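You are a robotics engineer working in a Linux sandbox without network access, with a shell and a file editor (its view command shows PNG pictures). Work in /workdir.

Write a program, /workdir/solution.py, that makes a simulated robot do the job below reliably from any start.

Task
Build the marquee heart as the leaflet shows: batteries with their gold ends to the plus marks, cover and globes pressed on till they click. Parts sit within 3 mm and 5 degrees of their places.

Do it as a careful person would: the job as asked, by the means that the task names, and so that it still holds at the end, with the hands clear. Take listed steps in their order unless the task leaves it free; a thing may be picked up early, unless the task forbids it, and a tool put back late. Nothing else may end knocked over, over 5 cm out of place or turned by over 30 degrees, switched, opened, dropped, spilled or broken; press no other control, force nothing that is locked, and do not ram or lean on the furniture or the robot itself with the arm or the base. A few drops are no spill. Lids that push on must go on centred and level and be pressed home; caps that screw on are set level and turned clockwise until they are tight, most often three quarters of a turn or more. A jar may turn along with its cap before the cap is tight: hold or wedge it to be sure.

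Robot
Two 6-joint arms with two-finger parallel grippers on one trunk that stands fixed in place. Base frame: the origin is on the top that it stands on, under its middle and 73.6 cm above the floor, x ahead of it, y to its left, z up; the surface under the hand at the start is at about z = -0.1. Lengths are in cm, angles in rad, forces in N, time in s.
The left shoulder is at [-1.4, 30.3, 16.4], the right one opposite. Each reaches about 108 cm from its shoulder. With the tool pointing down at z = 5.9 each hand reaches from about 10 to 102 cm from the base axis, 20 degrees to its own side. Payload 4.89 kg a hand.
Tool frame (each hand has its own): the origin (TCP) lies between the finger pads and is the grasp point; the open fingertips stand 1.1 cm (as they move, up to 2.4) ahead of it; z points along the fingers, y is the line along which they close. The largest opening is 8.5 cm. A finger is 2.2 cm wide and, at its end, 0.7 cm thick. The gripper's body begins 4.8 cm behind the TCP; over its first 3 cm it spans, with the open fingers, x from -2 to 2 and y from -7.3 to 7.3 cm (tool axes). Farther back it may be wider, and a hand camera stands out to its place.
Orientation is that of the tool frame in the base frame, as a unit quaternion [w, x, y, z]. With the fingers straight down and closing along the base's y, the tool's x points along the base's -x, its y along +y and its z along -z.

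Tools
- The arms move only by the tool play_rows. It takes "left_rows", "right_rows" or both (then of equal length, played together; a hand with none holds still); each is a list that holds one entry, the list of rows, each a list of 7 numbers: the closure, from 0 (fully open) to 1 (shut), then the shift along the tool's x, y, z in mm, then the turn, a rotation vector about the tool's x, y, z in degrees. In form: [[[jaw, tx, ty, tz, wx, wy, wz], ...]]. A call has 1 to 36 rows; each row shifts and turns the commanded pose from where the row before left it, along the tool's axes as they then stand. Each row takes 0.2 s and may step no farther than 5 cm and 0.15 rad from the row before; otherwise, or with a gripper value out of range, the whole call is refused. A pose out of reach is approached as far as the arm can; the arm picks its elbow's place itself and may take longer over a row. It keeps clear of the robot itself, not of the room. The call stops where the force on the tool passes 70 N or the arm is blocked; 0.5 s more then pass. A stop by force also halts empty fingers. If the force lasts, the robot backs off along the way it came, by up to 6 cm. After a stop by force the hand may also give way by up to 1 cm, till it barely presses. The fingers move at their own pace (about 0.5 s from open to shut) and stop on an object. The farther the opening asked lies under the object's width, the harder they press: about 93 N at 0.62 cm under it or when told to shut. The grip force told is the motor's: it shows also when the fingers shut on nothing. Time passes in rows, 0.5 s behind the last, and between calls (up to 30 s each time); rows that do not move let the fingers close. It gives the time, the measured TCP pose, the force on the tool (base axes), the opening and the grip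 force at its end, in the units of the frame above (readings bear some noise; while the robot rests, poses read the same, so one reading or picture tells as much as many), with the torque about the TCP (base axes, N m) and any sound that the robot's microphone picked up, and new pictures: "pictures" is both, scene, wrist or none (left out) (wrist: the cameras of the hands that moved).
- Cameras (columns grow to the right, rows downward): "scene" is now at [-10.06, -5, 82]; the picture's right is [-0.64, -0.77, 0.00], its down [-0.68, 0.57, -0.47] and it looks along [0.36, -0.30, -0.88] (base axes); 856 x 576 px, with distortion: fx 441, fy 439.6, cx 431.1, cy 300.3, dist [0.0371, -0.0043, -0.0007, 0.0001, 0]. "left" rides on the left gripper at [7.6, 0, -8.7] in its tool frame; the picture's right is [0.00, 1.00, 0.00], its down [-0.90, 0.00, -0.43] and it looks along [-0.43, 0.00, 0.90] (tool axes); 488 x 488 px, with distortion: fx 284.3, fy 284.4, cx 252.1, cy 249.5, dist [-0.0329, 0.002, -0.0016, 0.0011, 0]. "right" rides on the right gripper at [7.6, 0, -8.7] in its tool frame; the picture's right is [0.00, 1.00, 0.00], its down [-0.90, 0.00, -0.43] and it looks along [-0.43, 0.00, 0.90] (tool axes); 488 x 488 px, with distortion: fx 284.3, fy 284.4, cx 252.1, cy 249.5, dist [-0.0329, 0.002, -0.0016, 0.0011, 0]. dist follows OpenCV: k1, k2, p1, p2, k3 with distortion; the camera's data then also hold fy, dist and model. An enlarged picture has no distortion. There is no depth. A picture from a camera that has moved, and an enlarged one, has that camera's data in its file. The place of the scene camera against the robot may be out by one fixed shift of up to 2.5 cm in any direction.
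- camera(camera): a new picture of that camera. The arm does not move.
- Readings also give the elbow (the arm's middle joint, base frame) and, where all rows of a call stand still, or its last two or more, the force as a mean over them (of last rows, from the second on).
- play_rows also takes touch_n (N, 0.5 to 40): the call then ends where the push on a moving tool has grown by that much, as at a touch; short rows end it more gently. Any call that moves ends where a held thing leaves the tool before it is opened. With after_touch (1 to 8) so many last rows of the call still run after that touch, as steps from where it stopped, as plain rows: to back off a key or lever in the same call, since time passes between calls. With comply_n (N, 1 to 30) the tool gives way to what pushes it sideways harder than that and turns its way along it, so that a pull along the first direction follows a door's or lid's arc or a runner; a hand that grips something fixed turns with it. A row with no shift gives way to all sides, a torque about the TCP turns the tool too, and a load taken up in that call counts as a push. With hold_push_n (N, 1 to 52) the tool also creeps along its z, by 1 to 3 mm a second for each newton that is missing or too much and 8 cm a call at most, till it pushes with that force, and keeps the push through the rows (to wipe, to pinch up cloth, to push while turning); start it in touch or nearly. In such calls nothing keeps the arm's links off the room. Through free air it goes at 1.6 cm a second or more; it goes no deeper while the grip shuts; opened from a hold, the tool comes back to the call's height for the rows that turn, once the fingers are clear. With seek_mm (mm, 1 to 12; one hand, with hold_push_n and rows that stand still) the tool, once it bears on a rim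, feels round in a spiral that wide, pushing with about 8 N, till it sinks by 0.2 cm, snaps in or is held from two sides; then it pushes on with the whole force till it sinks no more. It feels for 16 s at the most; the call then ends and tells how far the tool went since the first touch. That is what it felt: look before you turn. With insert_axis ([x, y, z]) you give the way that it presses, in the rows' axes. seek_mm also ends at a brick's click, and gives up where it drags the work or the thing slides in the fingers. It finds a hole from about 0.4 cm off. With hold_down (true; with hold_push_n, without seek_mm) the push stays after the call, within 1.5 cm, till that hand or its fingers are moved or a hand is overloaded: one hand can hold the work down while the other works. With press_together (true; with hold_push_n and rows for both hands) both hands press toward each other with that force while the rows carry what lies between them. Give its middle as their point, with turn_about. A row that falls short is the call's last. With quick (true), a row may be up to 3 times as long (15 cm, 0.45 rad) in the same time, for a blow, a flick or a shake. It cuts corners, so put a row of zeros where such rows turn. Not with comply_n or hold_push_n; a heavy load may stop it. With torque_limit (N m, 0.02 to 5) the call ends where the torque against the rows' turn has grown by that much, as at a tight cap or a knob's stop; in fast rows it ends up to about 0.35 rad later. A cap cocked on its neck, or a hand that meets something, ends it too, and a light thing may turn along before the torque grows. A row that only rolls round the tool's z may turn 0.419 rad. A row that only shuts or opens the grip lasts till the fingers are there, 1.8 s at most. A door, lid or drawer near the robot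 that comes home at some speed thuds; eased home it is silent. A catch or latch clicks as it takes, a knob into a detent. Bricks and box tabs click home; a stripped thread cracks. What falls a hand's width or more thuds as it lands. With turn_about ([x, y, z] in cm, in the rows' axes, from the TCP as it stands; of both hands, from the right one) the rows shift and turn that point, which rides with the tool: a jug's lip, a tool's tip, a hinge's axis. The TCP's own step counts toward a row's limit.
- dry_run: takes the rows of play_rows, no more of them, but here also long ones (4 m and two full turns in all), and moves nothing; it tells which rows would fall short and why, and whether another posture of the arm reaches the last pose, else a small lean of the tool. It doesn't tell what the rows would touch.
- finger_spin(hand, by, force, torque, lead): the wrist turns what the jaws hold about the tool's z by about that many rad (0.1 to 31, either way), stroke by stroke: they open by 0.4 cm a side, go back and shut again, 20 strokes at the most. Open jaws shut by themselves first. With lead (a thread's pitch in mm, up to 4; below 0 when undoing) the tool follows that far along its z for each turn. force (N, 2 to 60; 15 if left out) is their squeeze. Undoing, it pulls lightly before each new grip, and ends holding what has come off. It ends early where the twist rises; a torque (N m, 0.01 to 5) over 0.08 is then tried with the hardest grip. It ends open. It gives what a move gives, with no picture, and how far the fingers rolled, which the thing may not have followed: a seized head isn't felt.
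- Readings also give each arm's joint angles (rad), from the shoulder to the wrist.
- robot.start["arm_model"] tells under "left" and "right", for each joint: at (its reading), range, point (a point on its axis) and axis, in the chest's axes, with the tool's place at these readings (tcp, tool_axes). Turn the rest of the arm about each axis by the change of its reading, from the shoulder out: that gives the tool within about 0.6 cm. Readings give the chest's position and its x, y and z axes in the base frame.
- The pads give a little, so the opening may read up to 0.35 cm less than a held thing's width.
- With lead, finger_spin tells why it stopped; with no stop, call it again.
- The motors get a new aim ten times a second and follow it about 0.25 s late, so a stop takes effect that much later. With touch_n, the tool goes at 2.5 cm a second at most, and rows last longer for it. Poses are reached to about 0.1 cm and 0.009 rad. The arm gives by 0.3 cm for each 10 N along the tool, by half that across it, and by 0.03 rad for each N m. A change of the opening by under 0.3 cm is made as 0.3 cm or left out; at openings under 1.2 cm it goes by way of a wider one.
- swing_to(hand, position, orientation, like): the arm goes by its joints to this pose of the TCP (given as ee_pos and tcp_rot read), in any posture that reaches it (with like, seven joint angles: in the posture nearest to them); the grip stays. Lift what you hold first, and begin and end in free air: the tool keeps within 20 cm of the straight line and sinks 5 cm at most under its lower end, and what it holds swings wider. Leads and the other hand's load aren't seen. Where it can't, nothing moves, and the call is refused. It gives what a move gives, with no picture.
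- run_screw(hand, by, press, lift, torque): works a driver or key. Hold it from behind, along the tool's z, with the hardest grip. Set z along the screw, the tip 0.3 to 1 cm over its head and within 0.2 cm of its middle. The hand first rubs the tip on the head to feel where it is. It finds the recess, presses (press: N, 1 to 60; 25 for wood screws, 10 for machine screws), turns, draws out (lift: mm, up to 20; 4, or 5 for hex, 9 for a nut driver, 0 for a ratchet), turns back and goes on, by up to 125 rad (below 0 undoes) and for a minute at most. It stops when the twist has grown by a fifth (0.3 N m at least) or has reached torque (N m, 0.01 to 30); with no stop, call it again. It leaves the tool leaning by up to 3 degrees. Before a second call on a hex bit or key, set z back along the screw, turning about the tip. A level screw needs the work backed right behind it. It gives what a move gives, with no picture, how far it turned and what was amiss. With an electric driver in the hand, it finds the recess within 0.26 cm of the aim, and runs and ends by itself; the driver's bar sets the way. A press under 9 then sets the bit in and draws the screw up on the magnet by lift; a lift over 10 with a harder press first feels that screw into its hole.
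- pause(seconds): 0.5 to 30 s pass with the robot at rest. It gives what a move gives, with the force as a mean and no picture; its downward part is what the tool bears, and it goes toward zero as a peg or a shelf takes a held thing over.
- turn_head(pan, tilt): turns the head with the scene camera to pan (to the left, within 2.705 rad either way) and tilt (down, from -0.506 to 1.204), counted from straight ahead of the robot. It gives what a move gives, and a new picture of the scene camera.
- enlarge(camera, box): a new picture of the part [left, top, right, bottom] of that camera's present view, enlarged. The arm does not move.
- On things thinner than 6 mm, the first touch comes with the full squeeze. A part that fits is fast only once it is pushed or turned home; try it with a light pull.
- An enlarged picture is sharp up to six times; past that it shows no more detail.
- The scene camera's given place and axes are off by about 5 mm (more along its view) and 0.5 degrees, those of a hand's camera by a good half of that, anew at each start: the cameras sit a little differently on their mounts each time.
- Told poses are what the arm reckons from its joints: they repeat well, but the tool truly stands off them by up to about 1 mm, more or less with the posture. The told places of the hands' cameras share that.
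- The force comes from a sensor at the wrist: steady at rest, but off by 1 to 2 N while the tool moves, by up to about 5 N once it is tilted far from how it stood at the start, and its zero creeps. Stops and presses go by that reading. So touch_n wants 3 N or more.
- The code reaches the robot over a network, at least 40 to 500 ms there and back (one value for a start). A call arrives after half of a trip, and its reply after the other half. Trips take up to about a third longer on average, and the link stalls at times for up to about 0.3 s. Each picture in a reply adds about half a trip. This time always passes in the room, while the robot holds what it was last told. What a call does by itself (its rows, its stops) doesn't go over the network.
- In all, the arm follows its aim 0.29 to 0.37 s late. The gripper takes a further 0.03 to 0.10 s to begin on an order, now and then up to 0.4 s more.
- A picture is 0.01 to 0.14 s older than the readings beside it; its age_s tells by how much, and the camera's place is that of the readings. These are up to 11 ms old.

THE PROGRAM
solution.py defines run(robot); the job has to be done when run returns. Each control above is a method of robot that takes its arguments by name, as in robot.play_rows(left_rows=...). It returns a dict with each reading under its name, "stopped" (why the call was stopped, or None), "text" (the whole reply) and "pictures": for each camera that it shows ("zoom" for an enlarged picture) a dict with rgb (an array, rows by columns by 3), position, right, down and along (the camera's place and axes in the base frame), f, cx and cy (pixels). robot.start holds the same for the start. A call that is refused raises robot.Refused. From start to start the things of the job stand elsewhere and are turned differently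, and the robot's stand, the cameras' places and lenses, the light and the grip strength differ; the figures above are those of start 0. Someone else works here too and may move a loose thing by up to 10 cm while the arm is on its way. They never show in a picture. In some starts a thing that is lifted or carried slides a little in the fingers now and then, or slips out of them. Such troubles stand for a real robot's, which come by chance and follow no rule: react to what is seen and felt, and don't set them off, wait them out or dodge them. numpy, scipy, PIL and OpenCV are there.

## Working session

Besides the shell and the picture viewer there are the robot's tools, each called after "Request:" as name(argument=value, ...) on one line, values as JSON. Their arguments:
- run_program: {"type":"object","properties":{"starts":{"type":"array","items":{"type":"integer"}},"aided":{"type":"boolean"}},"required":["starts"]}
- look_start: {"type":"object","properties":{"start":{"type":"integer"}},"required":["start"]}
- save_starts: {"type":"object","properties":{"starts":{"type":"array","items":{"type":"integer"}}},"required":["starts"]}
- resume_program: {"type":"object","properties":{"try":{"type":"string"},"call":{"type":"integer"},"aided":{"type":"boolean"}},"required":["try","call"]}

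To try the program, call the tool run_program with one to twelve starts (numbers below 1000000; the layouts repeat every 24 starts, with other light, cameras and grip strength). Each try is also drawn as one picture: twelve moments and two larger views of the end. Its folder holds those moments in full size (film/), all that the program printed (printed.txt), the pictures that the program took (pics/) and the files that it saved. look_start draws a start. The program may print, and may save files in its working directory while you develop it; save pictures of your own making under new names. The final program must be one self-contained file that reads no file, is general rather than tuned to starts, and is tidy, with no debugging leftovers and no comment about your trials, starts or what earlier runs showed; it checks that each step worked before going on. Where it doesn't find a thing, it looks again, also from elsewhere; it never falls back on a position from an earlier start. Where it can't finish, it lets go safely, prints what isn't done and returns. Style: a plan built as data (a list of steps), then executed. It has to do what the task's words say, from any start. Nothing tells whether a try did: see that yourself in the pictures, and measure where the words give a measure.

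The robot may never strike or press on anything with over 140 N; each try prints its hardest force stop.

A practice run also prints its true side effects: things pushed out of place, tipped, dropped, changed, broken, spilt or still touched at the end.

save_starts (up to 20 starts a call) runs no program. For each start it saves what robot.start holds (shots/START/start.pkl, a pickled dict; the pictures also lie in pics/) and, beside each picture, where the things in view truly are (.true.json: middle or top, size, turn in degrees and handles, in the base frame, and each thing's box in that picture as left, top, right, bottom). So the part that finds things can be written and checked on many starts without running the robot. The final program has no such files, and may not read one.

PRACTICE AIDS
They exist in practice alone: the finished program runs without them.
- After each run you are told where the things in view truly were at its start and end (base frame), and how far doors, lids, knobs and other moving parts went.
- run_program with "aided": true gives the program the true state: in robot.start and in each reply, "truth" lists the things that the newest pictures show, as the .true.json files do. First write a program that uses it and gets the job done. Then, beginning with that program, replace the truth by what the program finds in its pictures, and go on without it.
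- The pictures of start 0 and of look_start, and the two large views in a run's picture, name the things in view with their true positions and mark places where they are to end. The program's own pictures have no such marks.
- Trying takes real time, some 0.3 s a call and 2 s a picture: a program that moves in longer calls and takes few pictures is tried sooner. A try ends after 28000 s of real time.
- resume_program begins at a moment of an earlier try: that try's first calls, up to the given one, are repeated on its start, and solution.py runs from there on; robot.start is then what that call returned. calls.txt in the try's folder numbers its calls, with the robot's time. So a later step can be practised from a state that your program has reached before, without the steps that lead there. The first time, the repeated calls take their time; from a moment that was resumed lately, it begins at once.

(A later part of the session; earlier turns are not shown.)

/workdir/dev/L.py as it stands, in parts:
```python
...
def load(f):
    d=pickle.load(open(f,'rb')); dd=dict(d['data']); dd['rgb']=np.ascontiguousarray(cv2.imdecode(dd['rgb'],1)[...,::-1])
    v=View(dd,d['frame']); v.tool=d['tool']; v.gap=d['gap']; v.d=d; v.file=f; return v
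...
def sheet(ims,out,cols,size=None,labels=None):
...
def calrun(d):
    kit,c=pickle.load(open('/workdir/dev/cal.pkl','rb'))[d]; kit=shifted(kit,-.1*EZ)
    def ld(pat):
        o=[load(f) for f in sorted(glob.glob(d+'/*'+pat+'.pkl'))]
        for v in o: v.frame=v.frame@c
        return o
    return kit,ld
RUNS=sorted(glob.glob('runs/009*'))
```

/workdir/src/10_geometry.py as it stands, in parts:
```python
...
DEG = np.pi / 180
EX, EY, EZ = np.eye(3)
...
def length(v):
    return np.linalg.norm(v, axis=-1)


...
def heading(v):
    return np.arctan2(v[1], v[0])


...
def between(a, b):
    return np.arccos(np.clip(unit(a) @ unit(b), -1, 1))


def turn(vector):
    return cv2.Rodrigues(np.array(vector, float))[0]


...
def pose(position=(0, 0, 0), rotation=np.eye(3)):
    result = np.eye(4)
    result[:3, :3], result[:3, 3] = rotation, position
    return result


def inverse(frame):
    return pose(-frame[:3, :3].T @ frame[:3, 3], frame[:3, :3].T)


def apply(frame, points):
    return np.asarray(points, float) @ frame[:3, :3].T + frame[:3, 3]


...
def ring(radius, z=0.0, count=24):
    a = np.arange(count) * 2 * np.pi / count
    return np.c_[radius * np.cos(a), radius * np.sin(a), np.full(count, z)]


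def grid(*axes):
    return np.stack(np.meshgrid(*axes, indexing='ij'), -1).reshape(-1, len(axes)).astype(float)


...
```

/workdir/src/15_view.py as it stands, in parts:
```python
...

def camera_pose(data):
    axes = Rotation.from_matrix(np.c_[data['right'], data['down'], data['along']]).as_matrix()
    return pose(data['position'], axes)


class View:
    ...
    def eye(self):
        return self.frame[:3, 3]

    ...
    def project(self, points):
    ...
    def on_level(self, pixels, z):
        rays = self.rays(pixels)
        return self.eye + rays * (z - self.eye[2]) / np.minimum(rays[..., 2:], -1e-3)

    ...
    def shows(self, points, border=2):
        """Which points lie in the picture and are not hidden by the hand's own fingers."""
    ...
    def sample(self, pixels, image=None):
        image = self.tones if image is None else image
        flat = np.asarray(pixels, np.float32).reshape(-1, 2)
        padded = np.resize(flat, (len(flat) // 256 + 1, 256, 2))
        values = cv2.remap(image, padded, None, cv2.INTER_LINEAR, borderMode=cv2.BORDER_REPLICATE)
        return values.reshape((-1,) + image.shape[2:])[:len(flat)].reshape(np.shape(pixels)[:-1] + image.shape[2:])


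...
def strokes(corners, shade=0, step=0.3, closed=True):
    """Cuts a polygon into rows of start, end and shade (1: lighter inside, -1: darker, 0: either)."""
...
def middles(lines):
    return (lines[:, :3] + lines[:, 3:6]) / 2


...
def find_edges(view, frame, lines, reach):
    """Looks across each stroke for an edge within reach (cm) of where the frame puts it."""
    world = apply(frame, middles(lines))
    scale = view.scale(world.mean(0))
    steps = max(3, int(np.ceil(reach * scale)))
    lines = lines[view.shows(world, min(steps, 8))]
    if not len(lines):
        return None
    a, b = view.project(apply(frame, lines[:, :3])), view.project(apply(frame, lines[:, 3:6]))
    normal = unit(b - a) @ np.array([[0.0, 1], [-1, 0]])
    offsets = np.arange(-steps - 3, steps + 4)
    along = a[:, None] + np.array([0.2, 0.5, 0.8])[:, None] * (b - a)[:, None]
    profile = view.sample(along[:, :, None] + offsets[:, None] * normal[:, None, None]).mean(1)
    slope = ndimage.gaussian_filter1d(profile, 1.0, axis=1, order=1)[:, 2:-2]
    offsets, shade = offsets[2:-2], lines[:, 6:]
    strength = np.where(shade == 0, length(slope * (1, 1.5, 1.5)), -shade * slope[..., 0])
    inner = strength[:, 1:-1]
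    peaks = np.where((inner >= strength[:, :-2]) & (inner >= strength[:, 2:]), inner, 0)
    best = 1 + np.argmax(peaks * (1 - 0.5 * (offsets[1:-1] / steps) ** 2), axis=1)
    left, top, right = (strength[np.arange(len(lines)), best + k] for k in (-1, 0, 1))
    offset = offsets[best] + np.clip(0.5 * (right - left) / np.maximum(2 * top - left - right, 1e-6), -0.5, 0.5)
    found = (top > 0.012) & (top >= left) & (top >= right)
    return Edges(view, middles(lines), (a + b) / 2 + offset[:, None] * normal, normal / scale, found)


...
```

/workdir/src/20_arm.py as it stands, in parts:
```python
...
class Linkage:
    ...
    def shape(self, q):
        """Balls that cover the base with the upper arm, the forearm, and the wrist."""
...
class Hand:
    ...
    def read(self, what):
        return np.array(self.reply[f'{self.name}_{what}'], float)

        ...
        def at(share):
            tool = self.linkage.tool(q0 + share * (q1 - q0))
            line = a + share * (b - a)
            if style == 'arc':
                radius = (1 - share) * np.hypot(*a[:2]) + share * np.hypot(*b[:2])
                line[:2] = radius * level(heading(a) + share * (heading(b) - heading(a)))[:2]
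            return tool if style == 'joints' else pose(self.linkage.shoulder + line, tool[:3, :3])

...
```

```bash
cd /workdir && cat dev/dbg.py dev/L.py dev/m6.py dev/e4.py; cat tab.py
```

```text
# ---- development hooks
import pickle as _pk, time as _time
TRUTH={}
LOG=[]
class _Spy:
    def __init__(s,robot):
        s._r=robot; s.start=robot.start; s.Refused=robot.Refused; s.n=0; s.last=robot.start; s.clock=0
    def __getattr__(s,name):
        f=getattr(s._r,name)
        def g(**k):
            s.n+=1; r=f(**k); s.last=r; s.clock=r.get('clock',s.clock)
            odd=[l for l in r['text'].split('\n') if not l.startswith(('left_','right_','chest','head','clock','taken','stops so far')) and 'joints allow' not in l and 'times; it has' not in l and 'as much as was asked' not in l and 'every row' not in l]
            if odd: print(f'   [call {s.n} {name}]',odd)
            return r
        return g
_pic=Hand.picture
TAG=['']
def _picture(self,target=None,span=0.0):
    v=_pic(self,target,span)
    r=self.robot.last; d=dict(list(r['pictures'].values())[0]); d['rgb']=cv2.imencode('.jpg',np.ascontiguousarray(d['rgb'][...,::-1]),[cv2.IMWRITE_JPEG_QUALITY,97,cv2.IMWRITE_JPEG_SAMPLING_FACTOR,cv2.IMWRITE_JPEG_SAMPLING_FACTOR_444])[1]
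    import sys
    fr=sys._getframe(1); tag=TAG[0] or fr.f_code.co_name.strip('<>_')
    v.id=self.robot.n
    _pk.dump(dict(data=d,frame=v.frame,tool=v.tool,gap=v.gap,hand=self.name,target=target,truth=r.get('truth'),kit=getattr(self.bench,'kit',None)),open(f'v{self.robot.n:04d}_{tag}.pkl','wb'))
    return v
Hand.picture=_picture
np.set_printoptions(precision=2,suppress=True,linewidth=170)
import glob,pickle,sys,os
_src=''.join(open(f).read() for f in sorted(glob.glob('/workdir/src/*.py')))
exec(compile(_src,'sol','exec'))
np.set_printoptions(precision=2,suppress=True,linewidth=190)
def load(f):
    d=pickle.load(open(f,'rb')); dd=dict(d['data']); dd['rgb']=np.ascontiguousarray(cv2.imdecode(dd['rgb'],1)[...,::-1])
    v=View(dd,d['frame']); v.tool=d['tool']; v.gap=d['gap']; v.d=d; v.file=f; return v
def startview(s,c):
    p=pickle.load(open(f'/workdir/shots/{s}/start.pkl','rb'))['pictures'][c]; return View(p,camera_pose(p))
def sheet(ims,out,cols,size=None,labels=None):
    ims=[np.ascontiguousarray(i if i.ndim==3 else np.dstack([i]*3)) for i in ims]
    if size: ims=[cv2.resize(i,(size,int(size*i.shape[0]/i.shape[1])),interpolation=cv2.INTER_AREA) for i in ims]
    h=max(i.shape[0] for i in ims);w=max(i.shape[1] for i in ims)
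    W=np.zeros((h*((len(ims)+cols-1)//cols),w*cols,3),np.uint8)
    for k,i in enumerate(ims):
        i=i.copy()
        if labels: cv2.putText(i,str(labels[k]),(2,11),0,.38,(255,255,0),1)
        W[k//cols*h:k//cols*h+i.shape[0],k%cols*w:k%cols*w+i.shape[1]]=i
    cv2.imwrite('/workdir/pics/'+out+'.png',W[...,::-1])
def calrun(d):
    kit,c=pickle.load(open('/workdir/dev/cal.pkl','rb'))[d]; kit=shifted(kit,-.1*EZ)
    def ld(pat):
        o=[load(f) for f in sorted(glob.glob(d+'/*'+pat+'.pkl'))]
        for v in o: v.frame=v.frame@c
        return o
    return kit,ld
RUNS=sorted(glob.glob('runs/009*'))
from L import *
def heart(cx,cy,R,tip,z,n=40):
    c=np.array([cx,cy]); t=np.array([tip,0.]); d=length(c-t)
    a0=heading(c-t)+np.arcsin(R/d)+np.pi/2; a1=-np.arcsin(cy/R)
    a=np.linspace(a1,a0,n); arc=c+R*np.c_[np.cos(a),np.sin(a)]
    half=np.vstack([arc,np.linspace(arc[-1],t,25)[1:]])
    p=np.vstack([half,(half*(1,-1))[-2:0:-1]])
    return np.c_[p,np.full(len(p),z)]
def plus(c,L,w,z):
    q=np.array([(L,-w),(L,w),(w,w)]); p=np.vstack([q@np.linalg.matrix_power(np.array([[0,1],[-1,0]]),k) for k in range(4)])+c
    return np.c_[p,np.full(12,z)]
names='cx cy R tip z cx2 cy2 R2 tip2 px py L w bx by bz sx sy'.split()
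P=np.array([3.4,5.3,6.5,-11.3,4.1,3.4,5.3,6.2,-10.9,1.15,-4.05,.64,.16,2.3,2.95,2.2,2.2,.5])
def model(P,eye):
    cx,cy,R,tip,z,cx2,cy2,R2,tip2,px,py,L,w,bx,by,bz,sx,sz=P
    o=[strokes(heart(cx,cy,R,tip,z),1,9),strokes(heart(cx2,cy2,R2,tip2,z),-1,9),strokes(plus((px,py),L,w,.32),0,9),strokes(plus((-px,py),L,w,.32),0,9)]
    for s in(1,-1):
        zz=bz if s*eye[1]<by else .3
        o.append(strokes(np.linspace((s*2,s*by,zz),(-s*2,s*by,zz),9),-1,9,False))
        zz=sz if s*eye[0]<sx else .3
        o.append(strokes(np.linspace((s*sx,-s*1,zz),(s*sx,s*1,zz),6),-1,9,False))
    return np.vstack(o)
if __name__=='__main__':
  runs=[]
  for d in sorted(glob.glob('runs/009*')):
    vs=[load(f) for f in sorted(glob.glob(d+'/*shellz.pkl')+glob.glob(d+'/*box.pkl'))]
    runs.append([vs,vs[0].d['kit'],[v.frame for v in vs]])
  for it in range(4):
    J=[];b=[]
    for r in runs:
        vs=r[0]
        for v,c in zip(vs,r[2]): v.frame=c
        r[1],sh=fit_outline(vs,lambda e:model(P,e),r[1],(.6,.4,.25,.15,.15),calibrate=True)
        c=inverse(r[2][0])@vs[0].frame
        if it==3: print(vs[0].file[9:16],round(sh,2),apply(inverse(vs[0].d['kit']),r[1][:3,3]),turn_vector(vs[0].d['kit'][:3,:3].T@r[1][:3,:3])/DEG,'cal',c[:3,3],turn_vector(c[:3,:3])/DEG)
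        E=[]
        for v in vs:
            eye=apply(inverse(r[1]),v.eye); m=model(P,eye); e=find_edges(v,r[1],m,.15); idx=[np.argmin(length(middles(m)-p)) for p in e.points]; E.append((e,eye,idx))
        cams=[v.frame for v in vs]
        def res(x):
            o=[]
            for (e,eye,idx),c in zip(E,cams):
                e.view.frame=nudged(c,x[6:12]); e.points=middles(model(P+x[12:],eye))[idx]; o.append(e.errors(nudged(r[1],x))*e.found)
            return np.concatenate(o)
        x=np.zeros(12+len(P)); r0=res(x); j=np.array([res(x+1e-4*s)-r0 for s in np.eye(len(x))]).T/1e-4; res(x)
        w=1/(1+(r0/.04)**2); j*=w[:,None]; r0=r0*w
        j=np.vstack([j,np.diag(np.r_[np.zeros(6),[.1]*3,[6]*3,np.zeros(len(P))])]); r0=np.r_[r0,np.zeros(len(x))]
        Q=np.linalg.qr(j[:,:12])[0]; J.append(j[:,12:]-Q@(Q.T@j[:,12:])); b.append(r0-Q@(Q.T@r0))
    J=np.vstack(J);b=np.hstack(b); P=P-np.linalg.solve(J.T@J+.1*np.eye(len(P)),J.T@b); print(round(b.std(),4),dict(zip(names,np.round(P,3).tolist())))
  pickle.dump({os.path.dirname(r[0][0].file):(r[1],inverse(r[2][0])@r[0][0].frame) for r in runs},open('dev/cal.pkl','wb'))
class Bench:
    def __init__(s): s.hands={}; s.fixed=[HEAD_STAND]; s.z=1.0
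    def floor(s,p): return np.full(len(p),s.z)
    def obstacles(s,hand): return np.vstack(s.fixed+[h.outline() for h in s.hands.values() if h is not hand])
def run(robot):
    robot=_Spy(robot); B=Bench(); L,R=Hand(robot,'left',B),Hand(robot,'right',B); B.hands={'l':L,'r':R}
    things={}
    def note():
        for t in robot.last.get('truth') or []: things[(t['name'],tuple(np.round(t['centre'][:2])))]=t
    note()
    sc=robot.start['pictures']['scene']; g=sc['position']-sc['along']*sc['position'][2]/sc['along'][2]
    L.slide(shifted(L.aim,(38-L.aim[2,3])*EZ)); R.slide(shifted(R.aim,(38-R.aim[2,3])*EZ))
    L.travel(pose((40,25,38) if g[1]<-15 else (25,70,38),attitude(0)))
    R.travel(R.viewpoint((36,g[1]-8,0),50,0,15*DEG,10*DEG)); TAG[0]='high'; R.picture(); note()
    sh=[t for t in things.values() if t['name']=='heart shell'][0]
    yaw=(sh['yaw']+90)*DEG; B.z=sh['foot_top_z'][0]; kit=B.kit=pose(np.r_[sh['centre'][:2],B.z]+.7*level(yaw),turn(yaw*EZ))
    gl=grid(np.linspace(0,1,12),np.linspace(-23,23,17))
    B.fixed.append(balls(apply(kit,np.c_[17+gl[:,0]*15,gl[:,1],gl[:,0]*26],),2.2))
    gl=grid(np.arange(-70,70,6),np.arange(0,70,6)); B.fixed.append(balls(apply(kit,np.c_[gl[:,0]*0+39,gl]),5))
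    B.fixed.append(balls(apply(kit,grid(np.arange(-10,11,2.5),np.arange(-10,11,2.5),[3])),2))
    def look(t,d,yaws,lean,tag,span,raised=0.):
        TAG[0]=tag
        ok=R.travel_to_any([R.viewpoint(t,d+dd,y*DEG,(lean+dl)*DEG,raised*DEG) for dd,dl in((0,0),(4,0),(0,15),(6,-25),(12,25)) for y in yaws],2.5)
        if not ok: print('cannot',tag,t); return
        R.picture(t if span else None,span); note()
    c=kit[:3,3]
    look(c,30,[0],15,'shell',0,10); look(c,30,[0],15,'shellz',28,10)
    look(c,27,[80,60],35,'shellz',28,10); look(c,27,[-80,-60],5,'shellz',28,10); look(c,18,[-60],20,'box',11,5)
    look(apply(kit,(22,-8,7)),36,[0],-25,'leaf',32,14)
    for u,v in((0,32),(4,-22),(4,-40),(-18,-38),(-18,-18)): look(apply(kit,(u,v,0)),32,[0,-45,45,-90,90,150,-150],12,'survey',0,13)
    rng=np.random.default_rng(int(abs(c[0]*1000)))
    todo=sorted([t for t in things.values() if t['name'] in('battery','battery cover','bulb globe')],key=lambda t:-t['centre'][0])
    print(len(todo)); _pk.dump(things,open('things.pkl','wb'))
    for k,t in enumerate(todo):
        p=np.array(t['centre']); out=heading(p-R.linkage.shoulder)/DEG
        y0=rng.uniform(-40,40); ys=[out+y0,out+150,out-170,out+90,out-90]
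        nm=t['name'].split()[-1]; span={'battery':9,'cover':11,'globe':6}[nm]
        try:
            look(p,19,ys,20,nm+'A',span,5)
            if nm!='globe' or k%2==0: look(p,19,ys,-10,nm+'B',span,5)
        except Setback as e: print(e)
    f=[t for t in things.values() if t['name']=='heart face'][0]
    look(np.array(f['centre']),30,[0,60,90],15,'face',28,10)
    look(np.array(f['centre']),28,[60,90],-10,'face',28,10)
    print('cpu',_time.process_time())
import json,glob,pickle,sys
for s in range(int(sys.argv[1]),int(sys.argv[2])):
    th={}
    for f in glob.glob(f'shots/{s}/pics/*.true.json'):
        for t in json.load(open(f))['things']:
            if 'centre' not in t or 'size' not in t: print('ODD',t); continue
            th[(t['name'],tuple(t['centre']))]=t
    d=pickle.load(open(f'shots/{s}/start.pkl','rb'))
    print('== start',s,'L',d['left_ee_pos'],'R',d['right_ee_pos'])
    o=[]
    for k in sorted(th):
        t=th[k]
        if t['name'] in('bulb globe','project board'): continue
        o.append(f"{t['name'].split()[-1]}{t['centre']} y{t['yaw']:.0f} t{t['tilt']}")
    print('  ','; '.join(o))
    print('   g',' '.join(f"({t['centre'][0]:.0f},{t['centre'][1]:.0f},t{t['tilt']})" for k,t in sorted(th.items()) if t['name']=='bulb globe'))
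```

View /workdir/start0/pics/000_scene.png

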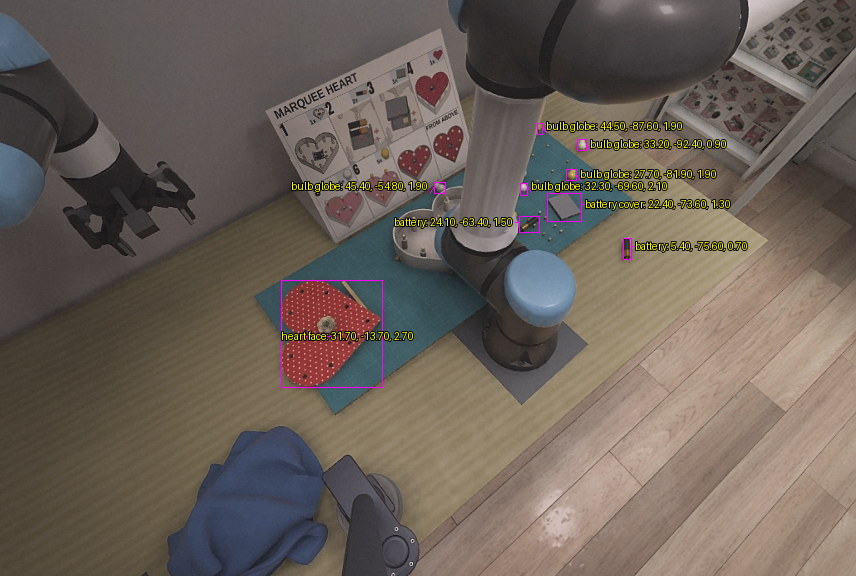

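```bash
cd /workdir && ls runs/009_start0 pics | head -120; python3 - <<'E'
import pickle
t=pickle.load(open('runs/009_start0/things.pkl','rb'))
for k,v in t.items(): print(v)
E
```

```text
pics:
a.png
b.png
m0.png
m1.png

runs/009_start0:
calls.txt
film
film.png
pics
printed.txt
solution.py
things.pkl
v0005_high.pkl
v0007_shell.pkl
v0009_shellz.pkl
v0012_shellz.pkl
v0015_shellz.pkl
v0017_box.pkl
v0019_leaf.pkl
v0022_survey.pkl
v0024_survey.pkl
v0026_survey.pkl
v0028_survey.pkl
v0030_survey.pkl
v0033_globeA.pkl
v0036_globeB.pkl
v0039_globeA.pkl
v0042_globeA.pkl
v0044_globeB.pkl
v0046_globeA.pkl
v0048_globeA.pkl
v0050_globeB.pkl
v0052_globeA.pkl
v0054_globeA.pkl
v0056_globeB.pkl
v0058_globeA.pkl
v0060_globeA.pkl
v0062_globeB.pkl
v0064_globeA.pkl
v0066_batteryA.pkl
v0069_batteryB.pkl
v0072_coverA.pkl
v0074_coverB.pkl
v0076_batteryA.pkl
v0078_batteryB.pkl
v0080_face.pkl
v0082_face.pkl
{'name': 'heart face', 'centre': [31.7, -13.7, 2.7], 'size': [23.1, 20.5, 2.4], 'yaw': -31.0, 'tilt': 5, 'foot_top_z': [0.4, 5.1]}
{'name': 'battery', 'centre': [5.4, -75.6, 0.7], 'size': [4.9, 1.4, 1.5], 'yaw': 130.0, 'tilt': 165, 'foot_top_z': [-0.2, 1.5]}
{'name': 'battery', 'centre': [24.1, -63.4, 1.5], 'size': [4.9, 1.4, 1.5], 'yaw': 89.0, 'tilt': 2, 'foot_top_z': [0.8, 2.3]}
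{'name': 'battery cover', 'centre': [22.4, -73.6, 1.3], 'size': [6.5, 5.2, 1.0], 'yaw': -17.0, 'tilt': 0, 'foot_top_z': [0.8, 1.8]}
{'name': 'bulb globe', 'centre': [36.2, -73.1, 1.9], 'size': [2.1, 2.1, 2.6], 'yaw': 6.0, 'tilt': 90, 'foot_top_z': [0.8, 2.9]}
{'name': 'bulb globe', 'centre': [28.4, -62.0, 1.9], 'size': [2.1, 2.1, 2.6], 'yaw': 22.0, 'tilt': 90, 'foot_top_z': [0.8, 2.9]}
{'name': 'bulb globe', 'centre': [45.4, -54.8, 1.9], 'size': [2.1, 2.1, 2.6], 'yaw': -32.0, 'tilt': 90, 'foot_top_z': [0.8, 2.9]}
{'name': 'bulb globe', 'centre': [27.7, -81.9, 1.9], 'size': [2.1, 2.1, 2.6], 'yaw': -94.0, 'tilt': 90, 'foot_top_z': [0.8, 2.9]}
{'name': 'bulb globe', 'centre': [32.3, -69.6, 2.1], 'size': [2.1, 2.1, 2.6], 'yaw': -92.0, 'tilt': 0, 'foot_top_z': [0.8, 3.4]}
{'name': 'bulb globe', 'centre': [44.5, -87.6, 1.9], 'size': [2.1, 2.1, 2.6], 'yaw': -180.0, 'tilt': 90, 'foot_top_z': [0.8, 2.9]}
{'name': 'bulb globe', 'centre': [48.6, -81.8, 1.0], 'size': [2.1, 2.1, 2.6], 'yaw': -50.0, 'tilt': 90, 'foot_top_z': [-0.4, 2.4]}
{'name': 'bulb globe', 'centre': [33.2, -92.4, 0.9], 'size': [2.1, 2.1, 2.6], 'yaw': -142.0, 'tilt': 90, 'foot_top_z': [-0.5, 2.4]}
{'name': 'bulb globe', 'centre': [38.3, -62.9, 1.9], 'size': [2.1, 2.1, 2.6], 'yaw': -153.0, 'tilt': 90, 'foot_top_z': [0.8, 2.9]}
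{'name': 'bulb globe', 'centre': [42.8, -71.1, 1.9], 'size': [2.1, 2.1, 2.6], 'yaw': 91.0, 'tilt': 90, 'foot_top_z': [0.8, 2.9]}
{'name': 'marquee heart leaflet', 'centre': [58.0, -47.9, 13.2], 'size': [42.0, 19.3, 26.5], 'yaw': -92.0, 'tilt': 0, 'foot_top_z': [-0.1, 26.5]}
{'name': 'heart shell', 'centre': [31.5, -46.8, 3.2], 'size': [24.0, 21.6, 4.8], 'yaw': -92.0, 'tilt': 0, 'foot_top_z': [0.8, 5.6]}
{'name': 'project board', 'centre': [31.2, -46.8, 1.0], 'size': [84.0, 32.0, 2.1], 'yaw': -92.0, 'tilt': 0, 'foot_top_z': [-0.1, 2.0]}
{'name': 'blue shorts', 'centre': [12.5, 15.9, 3.1], 'corners': [[2.2, 22.4, 2.7], [8.5, 3.3, 0.1], [24.6, 9.5, 1.0], [17.9, 27.3, 1.1]], 'top_z': 10.7, 'own_corners': [[8.1, 17.5, 0.1], [8.8, 4.7, 0.1], [19.7, 3.9, 0.5], [22.6, 16.8, 0.2]], 'lies_open': 0.18, 'neck': [14.7, 8.1, 0.1]}
```

```bash
cd /workdir && cat > dev/t.py <<'E'
from L import *
kit,ld=calrun('runs/009_start0')
vs=ld('high')+ld('shellz')[:2]+ld('box')+ld('leaf')+ld('face')+ld('cover?')
sheet([v.rgb for v in vs],'a',3)
E
PYTHONPATH=dev python3 dev/t.py
```

```text
Traceback (most recent call last):
  File "/workdir/dev/t.py", line 1, in <module>
    from L import *
  File "/workdir/dev/L.py", line 3, in <module>
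    exec(compile(_src,'sol','exec'))
    ~~~~^^^^^^^^^^^^^^^^^^^^^^^^^^^^
  File "sol", line 10, in <module>
    def sheet(ims,out,cols,size=None,labels=None):
    ^^^^^^^^^^
ModuleNotFoundError: No module named 'cv2'
```

View /workdir/pics/a.png

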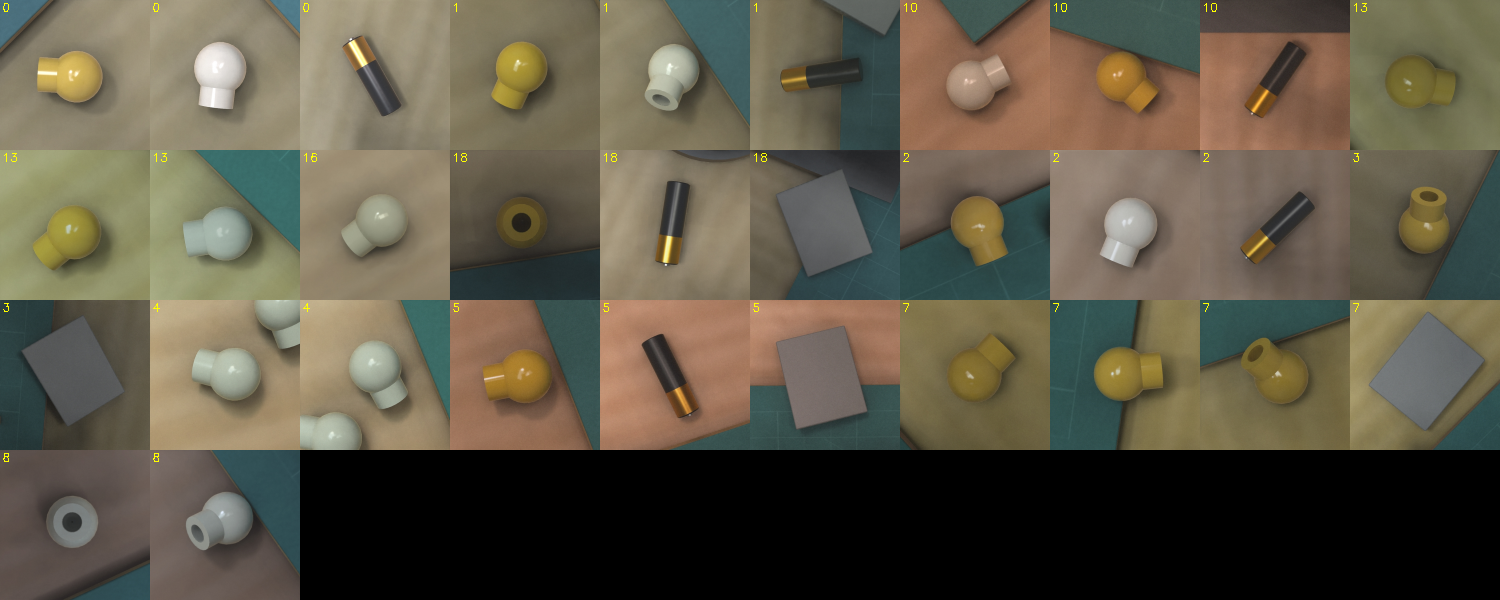

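```bash
cd /workdir && python3 dev/t.py
```

```text
(no output)
```

View /workdir/pics/a.png

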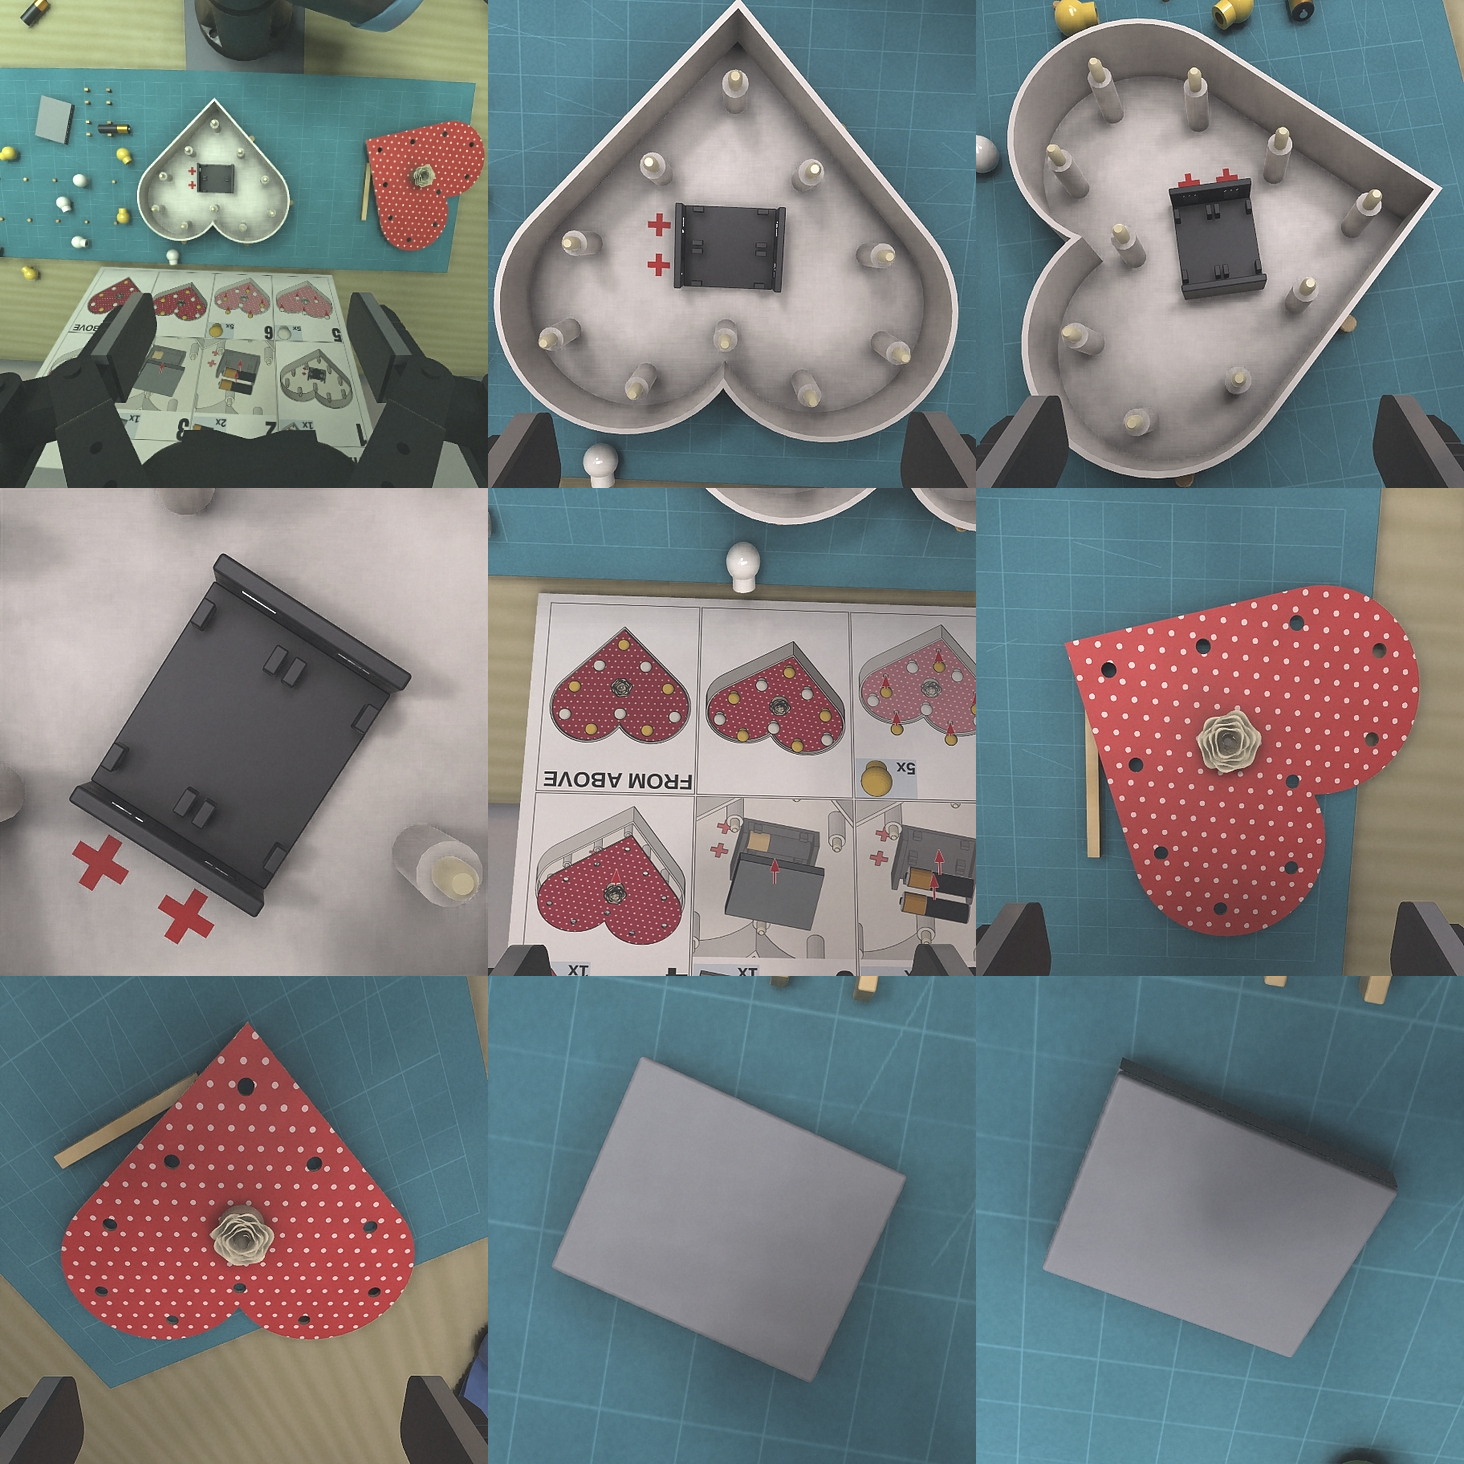

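```bash
cd /workdir && cat > src/17_chart.py <<'E'
# ---------------------------------------------------------------- searching pictures

class Chart:
    """A view laid flat on a level, in which shapes are looked for by the run of their edges."""

    def __init__(self, view, z, cell):
        self.z, self.cell = z, cell
        rows, columns = view.rgb.shape[:2]
        corners = view.on_level(grid((0, columns), (0, rows)), z)[:, :2]
        reach = 1.15 * (view.eye[2] - z)
        self.low, high = np.clip([corners.min(0), corners.max(0)], view.eye[:2] - reach, view.eye[:2] + reach)
        xs, ys = (np.arange(a, b + cell, cell) for a, b in zip(self.low, high))
        blur = 0.4 * cell * view.focal[0] / (view.eye[2] - z)
        tones = view.sample(view.project(grid(xs, ys, [z])), cv2.GaussianBlur(view.tones, (0, 0), blur))
        tones = tones.reshape(len(xs), len(ys), 3) * TONE_WEIGHTS
        gx, gy = (ndimage.gaussian_filter(tones, (0.8, 0.8, 0), order) for order in ((1, 0, 0), (0, 1, 0)))
        power = (gx * gx + gy * gy).sum(-1, keepdims=True) + 0.03 ** 2
        self.grain = np.dstack([(gx * gx - gy * gy).sum(-1), (2 * gx * gy).sum(-1)]) / power

    def matches(self, lines, yaws, least):
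        """Frames at which the strokes lie on edges, with their scores from 0 to 1, the best first."""
        half = int(length(middles(lines)[:, :2]).max() / self.cell) + 2
        scores = []
        for yaw in yaws:
            rotation = turn(yaw * EZ)
            cells = np.round((middles(lines) @ rotation.T)[:, :2] / self.cell).astype(int) + half
            angle = 2 * (heading((lines[:, 3:6] - lines[:, :3]).T) + yaw + np.pi / 2)
            kernel = np.zeros((2 * half + 1, 2 * half + 1, 2), np.float32)
            np.add.at(kernel, tuple(cells.T), np.c_[np.cos(angle), np.sin(angle)] / len(lines))
            scores.append(sum(cv2.filter2D(self.grain[..., k].astype(np.float32), -1, kernel[..., k],
                                           borderType=cv2.BORDER_CONSTANT) for k in (0, 1)))
        best, which = np.max(scores, 0), np.argmax(scores, 0)
        peaks = np.argwhere((best > least) & (best == ndimage.maximum_filter(best, 7)))
        found = [(pose((*(self.low + self.cell * peak), self.z), turn(yaws[which[tuple(peak)]] * EZ)),
                  float(best[tuple(peak)])) for peak in peaks]
        return sorted(found, key=lambda match: -match[1])[:60]

E
python3 - <<'E'
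import re
p='/workdir/src/15_view.py'; s=open(p).read()
s=s.replace("def camera_pose(data):","TONE_WEIGHTS = np.array([1.0, 1.5, 1.5])\n\n\ndef camera_pose(data):",1).replace("slope * (1, 1.5, 1.5)","slope * TONE_WEIGHTS")
open(p,'w').write(s)
E
cat > dev/t.py <<'E'
from L import *
import time
def rect(a,b): return np.array([(a,-b,0),(a,b,0),(-a,b,0),(-a,-b,0)],float)
T={'bulb globe':(strokes(ring(1.08,0,40),0,9),[0.]),'battery':(strokes(rect(2.42,.74),0,.15),np.arange(0,180,7.5)*DEG),'battery cover':(strokes(rect(2.6,3.25),0,.15),np.arange(0,180,5)*DEG)}
rows=[]
for d in RUNS:
    kit,ld=calrun(d); th=list(pickle.load(open(d+'/things.pkl','rb')).values())
    v=ld('shell')[0]; white=np.median(v.sample(v.project(apply(kit,grid((-1,1,3),(-6,5,6),[.42])))),0)
    for v in ld('survey'):
        t0=time.time(); c=Chart(v,kit[2,3]+.6,.15)
        for n,(l,ys) in T.items():
            ms=c.matches(l,ys,.3)
            tr=[np.array(t['centre']) for t in th if t['name']==n]; hit=set()
            for f,s in ms:
                p=f[:3,3]
                if not v.shows(p): continue
                k=[i for i,t in enumerate(tr) if length(v.on_level(v.project(t),p[2])-p)<.9]
                col=lambda pts: np.median(v.sample(v.project(apply(f,pts))),0)-white
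                if n=='battery':
                    a,b=col(grid((1.2,1.6,2),(-.4,0,.4),[0])),col(grid((-1,-1.5,-2),(-.4,0,.4),[0]))
                    cc=np.r_[a,b] if a[2]>b[2] else np.r_[b,a]
                else: cc=col(grid((-.5,0,.5),(-.5,0,.5),[0])*(1 if 'globe' in n else 4))
                if k and k[0] in hit: continue
                hit|=set(k); rows.append((n,bool(k),s,cc,apply(inverse(kit),p),v.file))
            for i,t in enumerate(tr):
                if i not in hit and v.shows(t+ring(3,0,8),5).all(): print('miss',n,v.file,apply(inverse(kit),t),round(between(v.eye-t,EZ)/DEG))
print(time.time()-t0)
pickle.dump(rows,open('/tmp/rows.pkl','wb'))
for n in T:
    r=[x for x in rows if x[0]==n and x[1]]
    for nm,rr in ((('white',[x for x in r if x[3][2]<.3]),('yellow',[x for x in r if x[3][2]>=.3])) if 'globe' in n else ((n,r),)):
        print(nm,len(rr)); print(np.percentile([np.r_[x[2],x[3]] for x in rr],[0,5,50,95,100],axis=0))
    print('false',len([x for x in rows if x[0]==n and not x[1]]),len([x for x in rows if x[0]==n and not x[1] and x[2]>.5]))
E
python3 dev/t.py
```

```text
0.8767223358154297
white 153
[[ 0.41 -0.46 -0.05 -0.03]
 [ 0.57 -0.29 -0.04 -0.02]
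 [ 0.7   0.05 -0.02 -0.  ]
 [ 0.81  0.3  -0.01  0.01]
 [ 0.98  0.38  0.01  0.02]]
yellow 135
[[ 0.35 -0.95  0.07  0.44]
 [ 0.63 -0.56  0.09  0.48]
 [ 0.74 -0.24  0.12  0.6 ]
 [ 0.84 -0.04  0.16  0.7 ]
 [ 0.98  0.05  0.16  0.76]]
false 1638 175
battery 58
[[ 0.52 -0.98 -0.12 -0.07 -1.33 -0.1  -0.09]
 [ 0.58 -0.89  0.05  0.14 -1.3  -0.09 -0.08]
 [ 0.73 -0.62  0.18  0.51 -1.   -0.05 -0.07]
 [ 0.81 -0.22  0.25  0.67 -0.77 -0.02 -0.04]
 [ 0.82 -0.01  0.25  0.76 -0.61  0.    0.04]]
false 1002 472
battery cover 36
[[ 0.51 -0.71 -0.09 -0.08]
 [ 0.6  -0.59 -0.07 -0.08]
 [ 0.88 -0.2  -0.05 -0.07]
 [ 0.93  0.04 -0.04 -0.05]
 [ 0.94  0.07 -0.03 -0.05]]
false 1812 38
```

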